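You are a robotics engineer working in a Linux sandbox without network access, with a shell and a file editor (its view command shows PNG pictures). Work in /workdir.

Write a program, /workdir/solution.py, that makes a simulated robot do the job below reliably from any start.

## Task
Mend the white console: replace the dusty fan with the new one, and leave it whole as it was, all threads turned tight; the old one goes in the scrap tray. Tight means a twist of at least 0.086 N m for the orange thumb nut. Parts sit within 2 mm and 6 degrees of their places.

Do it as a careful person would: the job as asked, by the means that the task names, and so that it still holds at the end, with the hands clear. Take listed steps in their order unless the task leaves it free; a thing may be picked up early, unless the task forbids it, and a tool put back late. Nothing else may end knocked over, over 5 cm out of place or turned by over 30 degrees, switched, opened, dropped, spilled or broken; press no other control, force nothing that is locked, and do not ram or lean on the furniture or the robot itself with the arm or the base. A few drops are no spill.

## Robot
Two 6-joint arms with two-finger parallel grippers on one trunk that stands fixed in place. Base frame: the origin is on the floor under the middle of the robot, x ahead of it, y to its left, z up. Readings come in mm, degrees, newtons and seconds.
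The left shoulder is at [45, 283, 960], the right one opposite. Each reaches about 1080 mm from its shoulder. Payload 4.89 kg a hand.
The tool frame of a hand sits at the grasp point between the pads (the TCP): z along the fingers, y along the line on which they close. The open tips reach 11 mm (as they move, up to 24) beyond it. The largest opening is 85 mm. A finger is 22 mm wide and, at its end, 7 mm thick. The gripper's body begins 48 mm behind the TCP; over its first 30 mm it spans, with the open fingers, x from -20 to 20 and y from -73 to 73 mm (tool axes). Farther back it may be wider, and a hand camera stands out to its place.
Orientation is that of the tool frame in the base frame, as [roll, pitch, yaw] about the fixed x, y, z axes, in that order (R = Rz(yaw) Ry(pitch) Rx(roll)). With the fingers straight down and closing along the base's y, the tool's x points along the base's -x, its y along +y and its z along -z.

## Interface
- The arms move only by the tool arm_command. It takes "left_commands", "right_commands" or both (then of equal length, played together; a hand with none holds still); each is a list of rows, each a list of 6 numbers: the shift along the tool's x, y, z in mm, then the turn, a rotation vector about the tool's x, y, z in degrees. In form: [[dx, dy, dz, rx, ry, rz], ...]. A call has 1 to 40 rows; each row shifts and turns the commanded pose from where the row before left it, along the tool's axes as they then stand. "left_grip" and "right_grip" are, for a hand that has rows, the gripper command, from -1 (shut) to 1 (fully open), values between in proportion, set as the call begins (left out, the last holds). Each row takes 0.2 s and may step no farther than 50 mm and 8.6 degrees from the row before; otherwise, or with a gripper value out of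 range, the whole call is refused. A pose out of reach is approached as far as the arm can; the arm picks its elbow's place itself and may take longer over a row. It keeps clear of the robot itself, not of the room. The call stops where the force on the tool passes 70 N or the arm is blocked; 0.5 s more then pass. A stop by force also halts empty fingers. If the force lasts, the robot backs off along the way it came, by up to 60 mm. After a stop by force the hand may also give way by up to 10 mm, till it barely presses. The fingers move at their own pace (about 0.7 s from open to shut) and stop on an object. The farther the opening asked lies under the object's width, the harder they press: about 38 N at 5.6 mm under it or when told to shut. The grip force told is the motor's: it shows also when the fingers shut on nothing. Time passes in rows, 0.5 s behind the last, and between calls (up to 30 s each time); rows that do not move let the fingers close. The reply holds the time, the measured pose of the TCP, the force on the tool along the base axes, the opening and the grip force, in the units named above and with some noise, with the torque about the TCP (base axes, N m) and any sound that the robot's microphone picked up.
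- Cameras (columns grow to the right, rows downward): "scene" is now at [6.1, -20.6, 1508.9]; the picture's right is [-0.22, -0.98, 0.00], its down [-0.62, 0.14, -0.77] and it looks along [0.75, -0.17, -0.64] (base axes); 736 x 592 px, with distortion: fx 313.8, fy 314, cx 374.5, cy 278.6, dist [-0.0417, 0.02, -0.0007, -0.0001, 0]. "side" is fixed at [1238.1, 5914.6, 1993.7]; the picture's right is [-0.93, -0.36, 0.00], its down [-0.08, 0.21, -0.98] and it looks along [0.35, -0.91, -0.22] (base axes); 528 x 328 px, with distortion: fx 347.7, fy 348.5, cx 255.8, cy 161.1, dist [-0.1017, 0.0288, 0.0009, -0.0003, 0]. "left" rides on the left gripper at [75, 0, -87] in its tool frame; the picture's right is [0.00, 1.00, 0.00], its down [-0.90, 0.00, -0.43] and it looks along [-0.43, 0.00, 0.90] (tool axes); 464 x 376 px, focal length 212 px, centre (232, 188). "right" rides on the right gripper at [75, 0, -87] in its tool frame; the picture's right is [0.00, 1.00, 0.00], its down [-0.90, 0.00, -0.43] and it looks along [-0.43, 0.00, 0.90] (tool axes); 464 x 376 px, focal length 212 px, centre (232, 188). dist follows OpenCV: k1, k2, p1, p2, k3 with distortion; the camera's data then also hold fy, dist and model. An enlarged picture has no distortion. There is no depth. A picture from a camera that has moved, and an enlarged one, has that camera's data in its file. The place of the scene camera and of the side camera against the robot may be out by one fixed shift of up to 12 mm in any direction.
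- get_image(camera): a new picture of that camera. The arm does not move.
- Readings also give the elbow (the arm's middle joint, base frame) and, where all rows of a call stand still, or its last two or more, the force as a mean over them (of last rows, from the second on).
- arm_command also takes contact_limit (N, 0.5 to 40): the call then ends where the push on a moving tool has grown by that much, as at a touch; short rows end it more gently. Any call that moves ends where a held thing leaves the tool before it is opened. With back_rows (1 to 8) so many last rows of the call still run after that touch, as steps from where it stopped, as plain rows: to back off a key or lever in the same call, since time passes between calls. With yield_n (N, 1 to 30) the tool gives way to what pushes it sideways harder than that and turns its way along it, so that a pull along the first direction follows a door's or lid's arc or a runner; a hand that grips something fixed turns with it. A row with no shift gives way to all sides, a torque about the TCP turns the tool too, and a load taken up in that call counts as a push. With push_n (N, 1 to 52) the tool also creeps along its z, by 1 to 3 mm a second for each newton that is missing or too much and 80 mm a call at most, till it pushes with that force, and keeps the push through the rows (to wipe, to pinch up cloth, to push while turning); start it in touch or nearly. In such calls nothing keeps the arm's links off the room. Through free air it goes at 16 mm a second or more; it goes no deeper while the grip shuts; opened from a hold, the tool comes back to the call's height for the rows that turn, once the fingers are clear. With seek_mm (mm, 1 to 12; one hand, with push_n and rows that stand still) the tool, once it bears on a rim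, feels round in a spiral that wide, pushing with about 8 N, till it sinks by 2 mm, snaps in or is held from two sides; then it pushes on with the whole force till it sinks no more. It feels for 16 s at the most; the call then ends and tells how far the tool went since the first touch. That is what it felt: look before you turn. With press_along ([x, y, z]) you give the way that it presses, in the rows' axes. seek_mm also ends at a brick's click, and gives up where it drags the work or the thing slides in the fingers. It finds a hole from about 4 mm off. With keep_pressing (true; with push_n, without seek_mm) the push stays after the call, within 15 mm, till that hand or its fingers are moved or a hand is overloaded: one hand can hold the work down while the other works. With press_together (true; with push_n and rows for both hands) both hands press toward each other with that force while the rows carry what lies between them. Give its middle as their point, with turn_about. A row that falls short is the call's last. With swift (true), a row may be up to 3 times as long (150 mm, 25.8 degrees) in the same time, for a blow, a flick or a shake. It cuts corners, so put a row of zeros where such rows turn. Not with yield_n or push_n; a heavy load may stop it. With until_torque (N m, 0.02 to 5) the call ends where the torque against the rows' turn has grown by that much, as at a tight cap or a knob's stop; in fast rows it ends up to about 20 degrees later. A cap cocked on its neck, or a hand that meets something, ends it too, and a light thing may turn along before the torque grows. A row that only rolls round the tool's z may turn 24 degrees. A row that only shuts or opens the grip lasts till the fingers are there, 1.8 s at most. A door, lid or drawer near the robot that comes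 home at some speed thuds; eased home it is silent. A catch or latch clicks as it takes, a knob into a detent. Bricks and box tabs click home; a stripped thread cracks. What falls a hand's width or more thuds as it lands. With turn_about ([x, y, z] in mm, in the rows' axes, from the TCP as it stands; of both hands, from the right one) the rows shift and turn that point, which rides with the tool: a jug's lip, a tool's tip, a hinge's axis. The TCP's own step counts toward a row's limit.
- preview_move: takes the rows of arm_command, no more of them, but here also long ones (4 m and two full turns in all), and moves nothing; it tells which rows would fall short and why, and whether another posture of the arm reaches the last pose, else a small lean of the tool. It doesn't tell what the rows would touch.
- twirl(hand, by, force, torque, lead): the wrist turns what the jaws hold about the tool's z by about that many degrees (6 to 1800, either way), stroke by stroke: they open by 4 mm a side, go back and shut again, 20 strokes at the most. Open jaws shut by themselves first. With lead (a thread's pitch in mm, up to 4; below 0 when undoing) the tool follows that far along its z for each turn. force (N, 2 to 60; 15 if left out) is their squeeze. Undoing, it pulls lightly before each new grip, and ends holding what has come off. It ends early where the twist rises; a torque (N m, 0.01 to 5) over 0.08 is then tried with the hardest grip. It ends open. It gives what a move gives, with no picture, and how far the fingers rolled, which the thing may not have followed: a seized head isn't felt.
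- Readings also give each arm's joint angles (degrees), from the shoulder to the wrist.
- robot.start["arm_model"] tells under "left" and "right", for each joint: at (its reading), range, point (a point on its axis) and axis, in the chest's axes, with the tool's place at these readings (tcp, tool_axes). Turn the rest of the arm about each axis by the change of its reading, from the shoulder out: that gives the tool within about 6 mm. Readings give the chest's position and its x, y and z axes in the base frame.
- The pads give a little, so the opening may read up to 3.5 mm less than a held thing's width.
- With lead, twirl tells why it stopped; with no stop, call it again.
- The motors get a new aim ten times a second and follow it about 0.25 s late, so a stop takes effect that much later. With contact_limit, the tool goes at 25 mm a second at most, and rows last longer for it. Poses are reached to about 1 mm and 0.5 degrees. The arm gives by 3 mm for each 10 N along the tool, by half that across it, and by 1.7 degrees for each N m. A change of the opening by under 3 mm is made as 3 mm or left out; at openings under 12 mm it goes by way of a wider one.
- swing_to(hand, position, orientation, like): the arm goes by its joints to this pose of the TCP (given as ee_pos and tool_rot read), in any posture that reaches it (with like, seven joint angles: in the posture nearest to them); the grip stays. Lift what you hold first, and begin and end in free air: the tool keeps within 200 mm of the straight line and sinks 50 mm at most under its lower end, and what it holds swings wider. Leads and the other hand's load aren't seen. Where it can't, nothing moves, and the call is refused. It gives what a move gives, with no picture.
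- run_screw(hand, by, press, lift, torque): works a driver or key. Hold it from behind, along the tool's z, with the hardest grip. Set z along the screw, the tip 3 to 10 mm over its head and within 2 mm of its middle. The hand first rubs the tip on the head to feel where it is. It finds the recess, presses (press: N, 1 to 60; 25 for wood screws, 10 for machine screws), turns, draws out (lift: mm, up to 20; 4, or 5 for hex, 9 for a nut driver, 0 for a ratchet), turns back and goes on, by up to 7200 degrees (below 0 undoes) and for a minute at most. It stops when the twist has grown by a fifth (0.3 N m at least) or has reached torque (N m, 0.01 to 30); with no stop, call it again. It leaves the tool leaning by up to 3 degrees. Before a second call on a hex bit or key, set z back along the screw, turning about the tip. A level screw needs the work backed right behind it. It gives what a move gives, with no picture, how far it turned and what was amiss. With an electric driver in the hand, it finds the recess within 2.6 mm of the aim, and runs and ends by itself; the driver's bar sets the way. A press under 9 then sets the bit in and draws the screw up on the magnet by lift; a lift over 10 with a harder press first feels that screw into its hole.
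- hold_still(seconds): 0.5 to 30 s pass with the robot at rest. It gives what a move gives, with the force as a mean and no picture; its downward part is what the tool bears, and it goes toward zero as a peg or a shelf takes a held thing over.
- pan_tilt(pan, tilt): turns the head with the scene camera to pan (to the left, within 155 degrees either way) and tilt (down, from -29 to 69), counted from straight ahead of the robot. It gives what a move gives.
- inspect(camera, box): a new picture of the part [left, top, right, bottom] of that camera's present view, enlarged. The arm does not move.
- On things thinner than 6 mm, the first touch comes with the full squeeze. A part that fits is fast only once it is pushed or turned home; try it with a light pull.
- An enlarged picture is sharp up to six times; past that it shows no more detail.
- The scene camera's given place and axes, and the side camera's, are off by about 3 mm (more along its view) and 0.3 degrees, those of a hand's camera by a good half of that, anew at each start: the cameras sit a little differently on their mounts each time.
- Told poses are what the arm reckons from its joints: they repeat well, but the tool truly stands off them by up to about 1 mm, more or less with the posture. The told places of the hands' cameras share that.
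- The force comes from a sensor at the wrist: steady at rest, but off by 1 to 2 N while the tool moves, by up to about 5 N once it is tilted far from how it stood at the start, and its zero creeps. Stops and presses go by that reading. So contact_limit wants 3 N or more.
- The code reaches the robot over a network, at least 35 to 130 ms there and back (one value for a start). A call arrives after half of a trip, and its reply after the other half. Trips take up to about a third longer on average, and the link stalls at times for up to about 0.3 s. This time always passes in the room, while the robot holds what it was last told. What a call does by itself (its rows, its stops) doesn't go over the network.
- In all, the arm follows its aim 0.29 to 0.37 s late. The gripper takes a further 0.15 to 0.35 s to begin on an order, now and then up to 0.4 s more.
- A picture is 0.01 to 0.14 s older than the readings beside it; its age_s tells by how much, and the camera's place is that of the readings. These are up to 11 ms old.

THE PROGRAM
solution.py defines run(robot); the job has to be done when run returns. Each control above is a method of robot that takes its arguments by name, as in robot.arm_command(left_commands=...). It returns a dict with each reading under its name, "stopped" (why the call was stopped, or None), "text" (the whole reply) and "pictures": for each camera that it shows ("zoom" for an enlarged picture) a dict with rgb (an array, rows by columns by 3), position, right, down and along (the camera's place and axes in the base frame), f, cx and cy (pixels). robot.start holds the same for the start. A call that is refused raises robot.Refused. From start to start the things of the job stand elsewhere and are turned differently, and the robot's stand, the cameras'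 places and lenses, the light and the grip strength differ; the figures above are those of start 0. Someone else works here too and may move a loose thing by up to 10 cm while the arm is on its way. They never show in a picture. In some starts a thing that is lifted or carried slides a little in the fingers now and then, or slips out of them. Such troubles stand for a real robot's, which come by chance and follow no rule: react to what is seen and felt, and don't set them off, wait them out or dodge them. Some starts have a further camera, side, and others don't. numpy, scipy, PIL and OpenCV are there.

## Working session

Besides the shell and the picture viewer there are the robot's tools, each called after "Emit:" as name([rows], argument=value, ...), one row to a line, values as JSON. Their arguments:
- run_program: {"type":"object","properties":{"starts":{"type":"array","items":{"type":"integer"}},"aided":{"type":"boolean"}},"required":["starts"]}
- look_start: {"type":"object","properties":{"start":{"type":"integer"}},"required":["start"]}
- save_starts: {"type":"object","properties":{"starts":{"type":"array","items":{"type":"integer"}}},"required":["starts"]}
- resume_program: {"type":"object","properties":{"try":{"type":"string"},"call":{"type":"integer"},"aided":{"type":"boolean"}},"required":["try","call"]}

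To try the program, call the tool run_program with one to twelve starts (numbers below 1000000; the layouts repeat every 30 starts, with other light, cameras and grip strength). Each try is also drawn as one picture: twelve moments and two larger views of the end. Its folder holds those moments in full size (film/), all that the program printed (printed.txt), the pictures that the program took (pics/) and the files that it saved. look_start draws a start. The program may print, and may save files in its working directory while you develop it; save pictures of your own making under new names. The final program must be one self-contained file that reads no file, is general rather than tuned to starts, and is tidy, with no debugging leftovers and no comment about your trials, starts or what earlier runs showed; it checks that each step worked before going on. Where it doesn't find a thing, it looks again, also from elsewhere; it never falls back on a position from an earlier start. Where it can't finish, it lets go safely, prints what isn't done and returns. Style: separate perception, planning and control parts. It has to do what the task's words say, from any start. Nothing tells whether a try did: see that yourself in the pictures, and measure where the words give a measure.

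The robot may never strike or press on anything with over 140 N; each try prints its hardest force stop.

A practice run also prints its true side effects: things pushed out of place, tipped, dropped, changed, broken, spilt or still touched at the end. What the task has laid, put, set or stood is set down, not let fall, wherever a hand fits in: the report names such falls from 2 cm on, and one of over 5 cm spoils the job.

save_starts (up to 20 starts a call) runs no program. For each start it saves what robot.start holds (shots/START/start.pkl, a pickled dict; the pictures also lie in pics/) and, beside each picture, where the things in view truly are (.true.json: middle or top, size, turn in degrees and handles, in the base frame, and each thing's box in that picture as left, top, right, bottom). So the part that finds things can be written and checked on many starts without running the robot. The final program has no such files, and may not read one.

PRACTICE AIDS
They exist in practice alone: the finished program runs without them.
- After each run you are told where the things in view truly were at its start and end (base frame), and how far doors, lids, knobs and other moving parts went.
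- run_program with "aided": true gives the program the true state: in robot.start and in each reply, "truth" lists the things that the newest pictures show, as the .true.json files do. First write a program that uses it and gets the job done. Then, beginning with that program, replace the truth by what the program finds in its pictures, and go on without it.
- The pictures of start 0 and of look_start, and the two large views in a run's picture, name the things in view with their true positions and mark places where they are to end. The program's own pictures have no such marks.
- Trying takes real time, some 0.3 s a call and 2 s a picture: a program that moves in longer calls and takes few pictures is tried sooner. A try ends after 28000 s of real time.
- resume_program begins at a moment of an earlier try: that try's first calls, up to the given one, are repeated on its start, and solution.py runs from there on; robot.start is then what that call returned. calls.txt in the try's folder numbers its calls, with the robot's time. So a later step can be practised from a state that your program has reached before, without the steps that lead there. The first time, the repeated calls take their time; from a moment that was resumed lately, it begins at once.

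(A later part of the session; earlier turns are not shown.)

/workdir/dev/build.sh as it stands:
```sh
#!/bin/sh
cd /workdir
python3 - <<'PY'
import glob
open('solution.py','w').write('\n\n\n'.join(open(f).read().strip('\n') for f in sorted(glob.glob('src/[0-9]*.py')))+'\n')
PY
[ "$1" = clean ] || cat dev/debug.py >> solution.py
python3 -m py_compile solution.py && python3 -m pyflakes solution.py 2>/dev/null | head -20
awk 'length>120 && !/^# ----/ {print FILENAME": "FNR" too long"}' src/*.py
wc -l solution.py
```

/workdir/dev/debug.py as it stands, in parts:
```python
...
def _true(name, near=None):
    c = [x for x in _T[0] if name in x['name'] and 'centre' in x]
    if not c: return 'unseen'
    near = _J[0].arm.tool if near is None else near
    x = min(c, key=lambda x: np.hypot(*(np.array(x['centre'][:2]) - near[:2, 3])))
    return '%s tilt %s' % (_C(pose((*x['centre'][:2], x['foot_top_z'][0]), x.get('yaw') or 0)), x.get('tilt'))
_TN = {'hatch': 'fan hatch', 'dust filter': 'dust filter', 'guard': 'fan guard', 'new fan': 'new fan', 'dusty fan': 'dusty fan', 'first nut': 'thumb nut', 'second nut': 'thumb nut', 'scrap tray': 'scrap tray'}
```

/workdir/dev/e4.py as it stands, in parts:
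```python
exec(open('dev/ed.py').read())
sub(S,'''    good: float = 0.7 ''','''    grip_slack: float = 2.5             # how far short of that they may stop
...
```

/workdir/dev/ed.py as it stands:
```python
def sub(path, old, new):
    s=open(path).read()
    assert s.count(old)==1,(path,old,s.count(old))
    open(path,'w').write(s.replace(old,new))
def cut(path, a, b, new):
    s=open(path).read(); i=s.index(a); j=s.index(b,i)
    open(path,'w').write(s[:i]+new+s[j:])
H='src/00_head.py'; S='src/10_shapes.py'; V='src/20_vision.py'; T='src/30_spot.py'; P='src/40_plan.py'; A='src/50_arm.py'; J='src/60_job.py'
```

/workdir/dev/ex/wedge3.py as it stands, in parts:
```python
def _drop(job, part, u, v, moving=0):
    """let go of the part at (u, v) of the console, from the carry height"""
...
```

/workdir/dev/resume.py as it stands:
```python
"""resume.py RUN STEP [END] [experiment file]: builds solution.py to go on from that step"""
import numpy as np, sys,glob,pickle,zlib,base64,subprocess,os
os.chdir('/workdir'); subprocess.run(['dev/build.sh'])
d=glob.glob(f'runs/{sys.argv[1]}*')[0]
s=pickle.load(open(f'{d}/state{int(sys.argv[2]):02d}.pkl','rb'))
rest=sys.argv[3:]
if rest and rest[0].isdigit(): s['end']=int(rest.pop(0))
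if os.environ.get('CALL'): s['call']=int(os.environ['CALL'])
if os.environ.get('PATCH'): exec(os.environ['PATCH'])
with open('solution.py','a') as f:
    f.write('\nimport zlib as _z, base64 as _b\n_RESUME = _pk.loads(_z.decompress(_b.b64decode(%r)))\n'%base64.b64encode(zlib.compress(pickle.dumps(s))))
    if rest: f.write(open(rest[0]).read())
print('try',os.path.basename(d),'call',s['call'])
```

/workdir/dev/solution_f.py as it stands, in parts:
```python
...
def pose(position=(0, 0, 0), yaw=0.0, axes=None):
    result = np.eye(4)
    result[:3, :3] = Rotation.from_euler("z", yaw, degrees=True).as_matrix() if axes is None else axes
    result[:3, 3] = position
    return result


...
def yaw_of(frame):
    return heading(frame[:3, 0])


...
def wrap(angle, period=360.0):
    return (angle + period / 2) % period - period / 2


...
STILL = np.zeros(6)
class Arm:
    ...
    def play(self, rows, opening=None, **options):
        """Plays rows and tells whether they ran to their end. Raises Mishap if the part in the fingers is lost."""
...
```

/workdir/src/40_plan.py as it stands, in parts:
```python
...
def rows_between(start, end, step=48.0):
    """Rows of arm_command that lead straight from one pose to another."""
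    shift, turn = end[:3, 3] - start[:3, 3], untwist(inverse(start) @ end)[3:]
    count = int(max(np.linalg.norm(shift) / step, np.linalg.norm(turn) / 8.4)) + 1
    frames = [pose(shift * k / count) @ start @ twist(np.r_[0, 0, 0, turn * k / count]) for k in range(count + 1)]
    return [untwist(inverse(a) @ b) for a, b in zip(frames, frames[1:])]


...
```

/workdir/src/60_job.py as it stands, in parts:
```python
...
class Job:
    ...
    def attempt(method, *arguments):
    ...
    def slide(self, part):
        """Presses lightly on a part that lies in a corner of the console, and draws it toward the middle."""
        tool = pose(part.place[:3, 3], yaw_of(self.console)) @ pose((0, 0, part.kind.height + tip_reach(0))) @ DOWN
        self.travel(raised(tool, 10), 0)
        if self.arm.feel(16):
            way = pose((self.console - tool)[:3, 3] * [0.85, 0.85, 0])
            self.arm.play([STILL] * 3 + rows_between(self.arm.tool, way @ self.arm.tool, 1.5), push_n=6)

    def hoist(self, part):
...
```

Emit:
resume_program(try="069_start119", call=217, aided=true)

```text
start 119: the program ran to its end; ended at 743 s after 132 calls; force stops 0; side effects: none; picture: runs/076_start119/film.png
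truly, at the start (base frame, mm): new fan middle [585.0, -8.0, 757.0], turned 140.0 degrees; fan hatch middle [781.0, -110.0, 821.0], turned -45.0 degrees; scrap top [697.0, 110.0, 754.0], turned -45.0 degrees; yellow small plug middle [604.0, 252.0, 749.0], turned 135.0 degrees; blue flat plug middle [583.0, 285.0, 749.0], turned 135.0 degrees; purple small plug middle [549.0, 304.0, 749.0], turned 135.0 degrees; red flat plug middle [528.0, 337.0, 749.0], turned 135.0 degrees; scrap tray middle [697.0, 110.0, 762.0], turned -45.0 degrees; white console middle [781.0, -110.0, 784.0], turned -45.0 degrees; green small plug middle [494.0, 357.0, 749.0], turned 135.0 degrees; yellow lead middle [704.0, 352.0, 747.0]; purple lead middle [648.0, 404.0, 747.0]; blue lead middle [684.0, 386.0, 747.0]; lead mat middle [653.0, 408.0, 742.0], turned -45.0 degrees; console work board middle [803.0, -88.0, 749.0], turned -45.0 degrees; red lead middle [629.0, 438.0, 747.0]
truly, at the end (base frame, mm): new fan middle [780.0, -94.0, 783.0], turned 123.0 degrees; fan guard middle [602.0, -18.0, 755.0], turned -135.0 degrees; dust filter middle [416.0, 130.0, 747.0], turned -45.0 degrees; orange thumb nut middle [518.0, 34.0, 755.0], turned -67.0 degrees; orange thumb nut middle [555.0, 78.0, 755.0], turned -71.0 degrees; fan hatch middle [937.0, -315.0, 759.0], turned -45.0 degrees; dusty fan middle [696.0, 111.0, 761.0], turned -45.0 degrees; scrap top [697.0, 110.0, 754.0], turned -45.0 degrees; white console middle [781.0, -109.0, 784.0], turned -45.0 degrees; console work board middle [803.0, -88.0, 749.0], turned -45.0 degrees; scrap tray middle [697.0, 110.0, 762.0], turned -45.0 degrees; console leaflet middle [1079.0, 75.0, 873.0], turned -53.0 degrees
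DROP new fan 18 -18 0 -> [ 16.81 -18.9  -41.79] y179.86 t0.10 tilt 0
    back in 47s, 22 calls, views 10-16 True [ 0.89 -0.72 -8.05 -1.13 -2.21  0.17] [ 8.39 -7.48 16.19] y179.86 t0.10 tilt 3
DROP new fan 0 28 0 -> [-17.05  16.53 -41.82] y160.86 t0.10 tilt 0
Setback: something is in the way of the fingers at the new fan.
Setback: something is in the way of the fingers at the new fan.
Setback: something is in the way of the fingers at the new fan.
    FAILED something is in the way of the fingers at the new fan [-11.41   9.45 -41.82] y167.86 t0.10 tilt 0
The new fan is in, the console is closed, and the dusty fan lies in the scrap tray.
time 743.1 calls 349 views 30
```

```bash
cd /workdir; cp dev/solution_f.py solution.py; grep -v "^    fit" runs/076_start119/log.txt | cut -c1-190 | awk '/^DROP/{f=1} f' | grep -v "view" | head -90
```

```text
DROP new fan 18 -18 [ 16.81 -18.9  -41.79] y179.86 t0.10 tilt 0
take new fan t580 #272
find new fan t580 #272
  #273 t582  n5 {'t_grip': 1.0} [ 18.36 -17.75 160.1 ] y-0.04 t0.24 j56 F [0.2, 0.0, -0.6] Tz 0.0 w 84.8 0.0 
examine new fan t582 #274
  #275 t591  n5 {'t_grip': 1.0} [ 91.61 -18.3   50.45] y-0.33 t0.18 j52 F [0.4, 0.2, -0.1] Tz 0.02 w 84.8 0.1 
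  #277 t592  n4 {'t_grip': 1.0} [ 16.09 -18.27  50.11] y-0.33 t0.16 j57 F [0.9, 0.0, -0.3] Tz 0.01 w 84.8 0.0 
slide new fan t592 #278
  #279 t598  n3 {'t_grip': -1.0} [ 16.98 -18.12   7.31] y-0.34 t0.54 j57 F [0.6, -0.4, -0.1] Tz 0.02 w 0.0 28.6 
  #280 t600  n7 {'_limit': 4.0} [ 16.84 -18.14  -2.69] y-0.44 t0.63 j57 F [0.4, 0.0, 0.7] Tz 0.01 w 0.0 28.6 stopped in row 7 touch
      TRUE new fan [ 17.52 -18.2  -41.8 ] y179.86 t0.10 tilt 0 {}
  #281 t604  n18 {'push_n': 6} [ 3.65 -3.75 -2.81] y-0.04 t0.19 j58 F [-0.1, -4.9, 7.5] Tz -0.03 w 0.0 28.4 
      TRUE new fan [  8.35  -7.57 -41.81] y179.86 t0.10 tilt 0 {}
find new fan t604 #281
examine new fan t604 #281
  #282 t606  n3 {} [ 2.27 -2.82 46.39] y-0.04 t0.19 j58 F [0.3, 0.0, -0.5] Tz 0.0 w 0.0 28.1 
  #283 t607  n4 {'t_grip': 1.0} [ 92.46 -18.87  49.45] y-0.54 t0.34 j52 F [0.2, 0.1, -0.3] Tz 0.0 w 84.8 0.0 
  #285 t609  n4 {'t_grip': 1.0} [ 17.16 -17.77  50.4 ] y-0.54 t0.29 j57 F [0.6, 0.1, -0.1] Tz 0.02 w 84.8 0.1 
close_on new fan t609 #286
  #287 t614  n3 {'t_grip': 0.67} [ 7.42 -7.   50.19] y-0.04 t0.29 j58 F [0.1, -0.1, -0.1] Tz 0.03 w 70.7 0.2 
  #288 t617  n14 {'_limit': 6} [ 7.17 -7.3  -3.  ] y-0.04 t0.29 j58 F [0.0, -0.2, 0.1] Tz 0.0 w 70.7 0.0 
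  #289 t619  n7 {'_limit': 6} [  7.3   -7.04 -19.61] y-0.04 t0.29 j58 F [0.6, 0.0, 0.1] Tz -0.01 w 70.7 0.1 
  #290 t621  n1 {'t_grip': 0.45} [  7.23  -7.11 -19.61] y-0.03 t0.28 j58 F [0.4, 0.4, 0.2] Tz -0.01 w 62.1 0.0 
  #291 t623  n1 {'t_grip': -1.0} [  7.23  -7.11 -19.41] y-0.03 t0.28 j58 F [0.5, 0.1, 0.0] Tz -0.01 w 60.2 37.7 
    held [ 0.17  0.    0.2  -0.    0.3   0.  ]
  #292 t626  n12 {'_limit': 16.0} [ 7.04 -7.28  9.5 ] y-0.03 t0.28 j58 F [0.3, 0.2, -1.2] Tz 0.01 w 60.2 37.3 
      TRUE new fan [  8.36  -7.54 -23.81] y179.86 t0.10 tilt 3 {}
  #293 t627  n2 {} [ 7.63 -6.93 49.79] y-0.03 t0.28 j58 F [0.4, -0.1, -1.1] Tz -0.01 w 60.2 37.3 
      TRUE new fan [ 8.39 -7.48 16.19] y179.86 t0.10 tilt 3 {}
measure_held  t627 #293
    held [ 0.89 -0.72 -8.05 -1.13 -2.21  0.17]
take new fan t627 #294
  #295 t629  n3 {} [ 0.36 27.87 49.65] y-0.04 t2.73 j59 F [0.1, -0.4, -0.3] Tz 0.02 w 60.2 37.5 
      TRUE new fan [-0.01 27.9  18.15] y179.86 t0.10 tilt 0 {}
  #296 t631  n3 {'t_grip': 0.88} [ 0.22 27.87 49.55] y-0.04 t2.73 j59 F [-0.1, 0.0, 0.0] Tz 0.0 w 80.0 0.0 
      TRUE new fan [-17.05  16.53 -41.82] y160.86 t0.10 tilt 0 {}
  #297 t633  n5 {'t_grip': 1.0} [ 0.29 27.8  49.55] y-0.04 t2.73 j59 F [-0.3, -0.1, -0.1] Tz 0.01 w 84.8 0.1 
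DROP new fan 0 28 [-17.05  16.53 -41.82] y160.86 t0.10 tilt 0
take new fan t633 #298
find new fan t633 #298
  #299 t635  n5 {'t_grip': 1.0} [ -0.55  27.62 160.35] y-0.04 t0.10 j60 F [0.1, -0.1, -0.6] Tz 0.0 w 84.8 0.0 
examine new fan t635 #300
  #301 t645  n5 {'t_grip': 1.0} [54.23 -6.69 49.76] y-18.54 t0.22 j73 F [0.2, 0.1, -0.1] Tz 0.03 w 84.8 0.0 
  #303 t646  n4 {'t_grip': 1.0} [-16.99  16.67  50.28] y-19.14 t0.36 j79 F [0.5, -0.1, -0.4] Tz 0.0 w 84.8 0.1 
slide new fan t646 #304
  #305 t652  n5 {'t_grip': -1.0} [-17.09  16.82   7.27] y0.26 t0.17 j60 F [0.0, 0.4, -0.1] Tz 0.02 w 0.0 27.0 
  #306 t654  n7 {'_limit': 4.0} [-17.09  16.8   -2.63] y0.26 t0.10 j60 F [0.3, 0.2, 0.6] Tz 0.0 w 0.0 27.8 stopped in row 7 touch
  #307 t658  n17 {'push_n': 6} [-2.77  4.82 -2.52] y0.36 t0.18 j58 F [-0.5, 4.2, 6.1] Tz 0.01 w 0.0 27.7 
      TRUE new fan [-11.41  10.86 -41.82] y164.86 t0.10 tilt 0 {}
find new fan t658 #307
examine new fan t658 #307
  #308 t660  n3 {} [-1.61  3.2  46.69] y0.36 t0.18 j58 F [0.4, 0.1, -0.6] Tz -0.01 w 0.0 27.5 
  #309 t661  n5 {'t_grip': 1.0} [53.53 -6.55 50.86] y-18.93 t0.35 j74 F [-0.2, 0.4, -0.3] Tz -0.01 w 84.8 0.0 
  #311 t663  n4 {'t_grip': 1.0} [-17.91  17.31  49.97] y-18.84 t0.01 j79 F [0.4, -0.1, -0.2] Tz 0.01 w 84.8 0.1 
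close_on new fan t663 #312
  #313 t670  n14 {'t_grip': 0.67} [-11.55  11.64  49.98] y75.26 t0.32 j-16 F [0.5, 0.6, -0.5] Tz -0.01 w 70.7 0.1 
  #314 t673  n14 {'_limit': 6} [-11.31  11.41  -2.92] y75.16 t0.32 j-16 F [1.3, -1.1, 0.7] Tz 0.01 w 70.7 0.0 
  #315 t675  n7 {'_limit': 6} [-11.24  10.77  -7.72] y75.26 t0.37 j-16 F [0.5, -0.2, 1.2] Tz 0.02 w 70.7 0.6 stopped in row 5 touch
!! close_on Mishap something is in the way of the fingers at the new fan
!! take Mishap something is in the way of the fingers at the new fan
take new fan t675 #315
find new fan t675 #315
examine new fan t675 #315
  #316 t676  n3 {} [-12.55  11.22  49.78] y75.16 t0.32 j-16 F [0.3, 0.1, -0.3] Tz -0.02 w 70.7 0.0 
  #317 t678  n4 {'t_grip': 1.0} [ 7.42 83.86 50.06] y75.16 t0.21 j-14 F [-0.1, 0.1, 0.0] Tz 0.02 w 84.8 0.0 
  #319 t679  n4 {'t_grip': 1.0} [-11.63  11.43  50.48] y75.16 t0.32 j-16 F [0.6, 0.4, -0.5] Tz 0.01 w 84.8 0.0 
slide new fan t679 #320
  #321 t685  n11 {'t_grip': -1.0} [-11.51  11.78   6.78] y-0.34 t0.06 j60 F [0.3, 0.2, 0.3] Tz 0.01 w 0.0 28.5 
  #322 t687  n7 {'_limit': 4.0} [-11.31  11.98  -2.72] y-0.34 t0.06 j60 F [0.3, 0.2, 1.0] Tz 0.0 w 0.0 27.1 stopped in row 7 touch
  #323 t690  n13 {'push_n': 6} [-2.    2.62 -2.81] y-0.34 t0.12 j59 F [-0.8, 2.5, 3.8] Tz -0.01 w 0.0 27.4 
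      TRUE new fan [-11.41   9.45 -41.82] y166.86 t0.10 tilt 0 {}
find new fan t690 #323
examine new fan t690 #323
  #324 t692  n3 {} [-1.54  1.57 47.39] y-0.34 t0.06 j59 F [0.4, 0.0, -0.8] Tz 0.0 w 0.0 28.2 
  #325 t695  n11 {'t_grip': 1.0} [ 7.21 84.64 50.35] y75.36 t0.31 j-14 F [0.2, -0.2, -0.1] Tz 0.02 w 85.1 0.1 
  #327 t696  n4 {'t_grip': 1.0} [-11.84  11.07  50.18] y74.76 t0.37 j-15 F [0.2, 0.4, -0.2] Tz -0.01 w 85.1 0.1 
close_on new fan t696 #328
  #329 t701  n3 {'t_grip': 0.67} [-11.13  10.79  48.88] y76.86 t0.40 j-17 F [0.3, 0.3, -0.2] Tz 0.0 w 71.0 0.0 
  #330 t705  n13 {'_limit': 6} [-11.17  10.    -2.32] y76.76 t0.18 j-17 F [1.9, -1.8, 1.7] Tz -0.02 w 70.7 0.0 
  #331 t706  n7 {'_limit': 6} [-10.82   9.78  -7.52] y76.86 t0.12 j-17 F [0.9, -0.4, 0.6] Tz -0.01 w 71.0 0.2 stopped in row 5 touch
!! close_on Mishap something is in the way of the fingers at the new fan
!! take Mishap something is in the way of the fingers at the new fan
take new fan t706 #331
find new fan t706 #331
examine new fan t706 #331
  #332 t708  n3 {} [-11.77  10.58  50.18] y76.86 t0.13 j-17 F [0.4, 0.2, -0.6] Tz 0.01 w 71.0 0.0 
  #333 t709  n4 {'t_grip': 1.0} [ 5.65 82.8  49.36] y76.76 t0.21 j-16 F [0.2, -0.1, -0.1] Tz -0.02 w 85.1 0.0 
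  #335 t711  n4 {'t_grip': 1.0} [-12.05  10.3   50.18] y76.76 t0.21 j-17 F [0.5, 0.1, 0.4] Tz 0.0 w 85.1 0.1 
slide new fan t711 #336
  #337 t718  n12 {'t_grip': -1.0} [-12.86  10.02   8.08] y-0.34 t0.18 j60 F [0.3, 0.3, 0.4] Tz 0.0 w 0.0 30.5 
```

```bash
cd /workdir && cat > dev/e5.py <<'E'
exec(open('dev/ed.py').read())
sub(J,'''        """Presses lightly on a part that lies in a corner of the console, and draws it toward the middle."""
''','''        """Presses lightly on a part that lies in a corner of the console, and draws it square toward the middle."""
''')
sub(J,'''            way = pose((self.console - tool)[:3, 3] * [0.85, 0.85, 0])
            self.arm.play([STILL] * 3 + rows_between(self.arm.tool, way @ self.arm.tool, 1.5), push_n=6)
''','''            turn = 1.5 * wrap(yaw_of(part.place) - yaw_of(self.console), 90)    # the finger tips slip a little
            end = pose((self.console - tool)[:3, 3] * [0.85, 0.85, 0]) @ self.arm.tool @ pose(yaw=turn)
            self.arm.play([STILL] * 3 + rows_between(self.arm.tool, end, 1.5), push_n=6)
''')
E
python3 dev/e5.py
{ cat dev/ex/drop_base.py; cat <<'E'

ATTEMPTS = 3
def _EXPERIMENT(job):
    def case(part, *a):
        try: _drop(job, part, *a)
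        except Unfinished as e:
            print('    FAILED', e, _true(_TN[part.name])); return False
        return True
    job.attempt(job.pick_up, job.guard); job.attempt(job.lay_aside)
    for a in [(0, 28), (28, -2)]:
        if not case(job.new_fan, *a): return
    job.attempt(job.put_in, job.new_fan)
E
} > dev/ex/wedge3.py; CALL=217 python3 dev/resume.py x119 9 dev/ex/wedge3.py
```

```text
2073 solution.py
try x119 call 217
```

Emit:
resume_program(try="069_start119", call=217, aided=true)

```text
start 119: the program ran to its end; ended at 758 s after 143 calls; force stops 0; side effects: none; picture: runs/077_start119/film.png
truly, at the start (base frame, mm): new fan middle [585.0, -8.0, 757.0], turned 140.0 degrees; fan hatch middle [781.0, -110.0, 821.0], turned -45.0 degrees; scrap top [697.0, 110.0, 754.0], turned -45.0 degrees; yellow small plug middle [604.0, 252.0, 749.0], turned 135.0 degrees; blue flat plug middle [583.0, 285.0, 749.0], turned 135.0 degrees; purple small plug middle [549.0, 304.0, 749.0], turned 135.0 degrees; red flat plug middle [528.0, 337.0, 749.0], turned 135.0 degrees; scrap tray middle [697.0, 110.0, 762.0], turned -45.0 degrees; white console middle [781.0, -110.0, 784.0], turned -45.0 degrees; green small plug middle [494.0, 357.0, 749.0], turned 135.0 degrees; yellow lead middle [704.0, 352.0, 747.0]; purple lead middle [648.0, 404.0, 747.0]; blue lead middle [684.0, 386.0, 747.0]; lead mat middle [653.0, 408.0, 742.0], turned -45.0 degrees; console work board middle [803.0, -88.0, 749.0], turned -45.0 degrees; red lead middle [629.0, 438.0, 747.0]
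truly, at the end (base frame, mm): new fan middle [780.0, -109.0, 783.0], turned -133.0 degrees; fan guard middle [603.0, -17.0, 755.0], turned -135.0 degrees; dust filter middle [416.0, 130.0, 747.0], turned -45.0 degrees; orange thumb nut middle [518.0, 34.0, 755.0], turned -67.0 degrees; orange thumb nut middle [555.0, 78.0, 755.0], turned -71.0 degrees; fan hatch middle [937.0, -315.0, 759.0], turned -45.0 degrees; dusty fan middle [696.0, 111.0, 761.0], turned -45.0 degrees; scrap top [697.0, 110.0, 754.0], turned -45.0 degrees; white console middle [780.0, -109.0, 784.0], turned -45.0 degrees; console work board middle [803.0, -88.0, 749.0], turned -45.0 degrees; scrap tray middle [697.0, 110.0, 762.0], turned -45.0 degrees; console leaflet middle [1079.0, 75.0, 873.0], turned -53.0 degrees
DROP new fan 0 28 0 -> [-14.88  17.08 -41.84] y162.86 t0.10 tilt 0
    back in 47s, 22 calls, views 10-16 True [ 0.34 -0.44 -6.66 -0.11 -0.01  0.08] [-7.06  7.97 20.16] y178.86 t0.10 tilt 0
DROP new fan 28 -2 0 -> [ 14.03 -16.22 -41.82] y-164.14 t0.10 tilt 0
    back in 46s, 23 calls, views 17-23 True [ 0.75 -0.38  1.1   0.15  0.3   0.48] [ 6.34 -8.32 27.18] y-178.14 t0.10 tilt 1
The new fan is in, the console is closed, and the dusty fan lies in the scrap tray.
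time 758.4 calls 360 views 32
```

```bash
cd /workdir; cp dev/solution_f.py solution.py; grep -v "^    fit" runs/077_start119/log.txt | cut -c1-170 | awk '/^DROP/{f=1} f' | grep "^DROP\|^slide\|TRUE\|^!!\|push_n\|touch\|^hoist\|^put_in\|held" | head -60
```

```text
DROP new fan 0 28 [-14.88  17.08 -41.84] y162.86 t0.10 tilt 0
slide new fan t590 #278
  #280 t597  n7 {'_limit': 4.0} [-15.47  17.64  -2.64] y0.26 t0.36 j60 F [0.2, -0.2, 1.0] Tz 0.01 w 0.0 28.1 stopped in row 7 touch
  #281 t601  n17 {'push_n': 6} [-2.99  3.82 -2.63] y26.46 t0.39 j32 F [-1.2, 3.6, 6.0] Tz 0.04 w 0.0 27.7 
      TRUE new fan [ -7.83   8.58 -41.84] y178.86 t0.10 tilt 0 {}
      TRUE new fan [ -7.12   7.87 -41.84] y178.86 t0.10 tilt 0 {}
  #289 t618  n7 {'_limit': 6} [ -8.09   7.49 -13.44] y-1.14 t0.47 j60 F [-0.7, -0.5, -1.4] Tz 0.01 w 70.4 0.0 stopped in row 7 touch
    held [ 0.03  0.   -6.74 -0.    0.    0.  ]
      TRUE new fan [ -7.8    8.63 -13.84] y178.86 t0.10 tilt 0 {}
      TRUE new fan [-7.06  7.97 20.16] y178.86 t0.10 tilt 0 {}
measure_held  t626 #293
    held [ 0.34 -0.44 -6.66 -0.11 -0.01  0.08]
      TRUE new fan [28.27 -2.02 20.14] y179.86 t0.10 tilt 0 {}
      TRUE new fan [ 14.03 -16.22 -41.82] y-164.14 t0.10 tilt 0 {}
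DROP new fan 28 -2 [ 14.03 -16.22 -41.82] y-164.14 t0.10 tilt 0
slide new fan t642 #304
  #306 t649  n7 {'_limit': 4.0} [ 12.94 -15.17  -2.62] y-0.34 t0.42 j57 F [0.2, 0.2, 0.5] Tz 0.01 w 0.0 30.2 stopped in row 7 touch
  #307 t653  n15 {'push_n': 6} [ 2.29 -2.91 -2.73] y-23.44 t0.32 j82 F [-1.7, -4.4, 7.9] Tz 0.03 w 0.0 27.2 
      TRUE new fan [  6.98  -7.72 -41.83] y-178.14 t0.10 tilt 0 {}
      TRUE new fan [  6.27  -8.42 -41.82] y-178.14 t0.10 tilt 0 {}
      TRUE new fan [  6.27  -8.42 -41.82] y-178.14 t0.10 tilt 0 {}
    held [ 0.71  0.    0.14  0.   -0.1  -0.  ]
      TRUE new fan [  6.3   -8.38 -13.82] y-178.14 t0.10 tilt 1 {}
      TRUE new fan [ 6.34 -8.32 27.18] y-178.14 t0.10 tilt 1 {}
measure_held  t677 #320
    held [ 0.75 -0.38  1.1   0.15  0.3   0.48]
put_in new fan t677 #321
      TRUE new fan [-130.01   -0.03  137.29] y-90.14 t0.10 tilt 0 {}
      TRUE new fan [-388.94  -50.3   132.62] y-90.14 t0.10 tilt 2 {}
      TRUE new fan [-407.22   31.6    22.51] y-91.14 t0.10 tilt 1 {}
measure_held  t686 #326
    held [ 0.84 -0.4  -3.89  0.02  1.47  0.17]
      TRUE new fan [-408.     32.2   -48.49] y-90.14 t0.10 tilt 0 {}
  #329 t694  n37 {'_limit': 4.0} [-409.2    32.84  -50.49] y0.16 t1.55 j89 F [0.1, 0.6, 0.6] Tz 0.0 w 60.2 37.6 stopped in row 28 touch
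      TRUE new fan [-407.32   32.86  -77.49] y-90.14 t0.10 tilt 0 {}
      TRUE new fan [-407.32   32.86  -77.49] y-90.14 t0.10 tilt 0 {}
      TRUE new fan [-407.32   32.86  -77.49] y-89.14 t0.10 tilt 0 {}
    held [ 0.54  0.   -0.5   0.   -0.3  -0.  ]
      TRUE new fan [-407.29   32.91  -48.49] y-89.14 t0.10 tilt 0 {}
      TRUE new fan [-407.22   33.02   27.51] y-89.14 t0.10 tilt 0 {}
      TRUE new fan [-0.   -0.52 28.17] y-90.14 t0.10 tilt 0 {}
measure_held  t724 #345
      TRUE new fan [-0.71  0.19 28.17] y-90.14 t0.10 tilt 0 {}
    held [ 0.4  -0.41  0.39  0.06 -0.3  -0.02]
      TRUE new fan [-0.76  0.09 -8.8 ] y-90.14 t0.10 tilt 0 {}
      TRUE new fan [ 0.65  0.09 -9.8 ] y-90.14 t0.10 tilt 0 {}
      TRUE new fan [-0.05  0.8  -9.8 ] y-90.14 t0.10 tilt 0 {}
  #351 t732  n16 {'_limit': 4.0} [-0.19  0.82  4.4 ] y0.06 t0.63 j58 F [-0.2, -0.2, 0.3] Tz -0.01 w 60.2 37.3 stopped in row 6 touch
      TRUE new fan [ -0.06   0.78 -18.8 ] y-90.14 t0.10 tilt 0 {}
  #352 t750  n2 {'push_n': 10.0, 'eek_mm': 3} [ -0.27  -0.99 -19.4 ] y1.66 t0.35 j56 F [0.3, 0.1, 0.8] Tz -0.14 w 60.2 37.2 stopped in row 2 it sank and bears again, or i
      TRUE new fan [ -0.78  -1.38 -41.8 ] y-88.14 t0.10 tilt 0 {}
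      TRUE white console [ -0.8   -1.42 -67.8 ] y-0.14 t0.10 tilt 0 {}
  #353 t751  n3 {'_limit': 10.0} [ -0.27  -0.99 -19.4 ] y1.66 t0.35 j57 F [0.0, 0.3, 0.4] Tz -0.03 w 60.2 38.3 stopped in row 3 touch
```

```bash
cd /workdir && dev/build.sh clean; md5sum solution.py dev/solution_f.py; wc -l solution.py src/*.py; ls dev
```

```text
1947 solution.py
4a7ed9ab1544edcc87b1a4d18a8a2e96  solution.py
f078dba6869840c56b6d2467062bade2  dev/solution_f.py
  1947 solution.py
   108 src/00_head.py
   177 src/10_shapes.py
   383 src/20_vision.py
   189 src/30_spot.py
   247 src/40_plan.py
   170 src/50_arm.py
   671 src/60_job.py
  3892 total
build.sh
cal.pkl
debug.py
drop.sh
e1.py
e2.py
e3.py
e4.py
e5.py
ed.py
ex
fl
full
g119.pkl
g12
g18
geo.py
grips.py
lg
lib0.py
mk119.py
mont.py
resume.py
scenes0.png
scenes1.png
scenes2.png
slides.py
solution_e.py
solution_f.py
src_bak_a
src_bak_b
src_bak_c
src_bak_d
src_bak_e
src_bak_f
src_bak_g
sum.py
t.png
t1.py
t10.py
t11.py
t12.py
t13.py
t14.py
t15.py
t16.py
t17.py
t18.py
t19.py
t2.py
t20.py
t21.py
t3.py
t4.py
t5.py
t6.py
t7.py
t8.py
t9.py
tv.py
tz
```

```bash
cd /workdir && cp -r src dev/src_bak_h && cp solution.py dev/solution_h.py && grep -n "truth\|debug\|open(\|imwrite\|pickle" solution.py; python3 -c "import ast;ast.parse(open('solution.py').read());print('ok')"
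```

```text
ok
```

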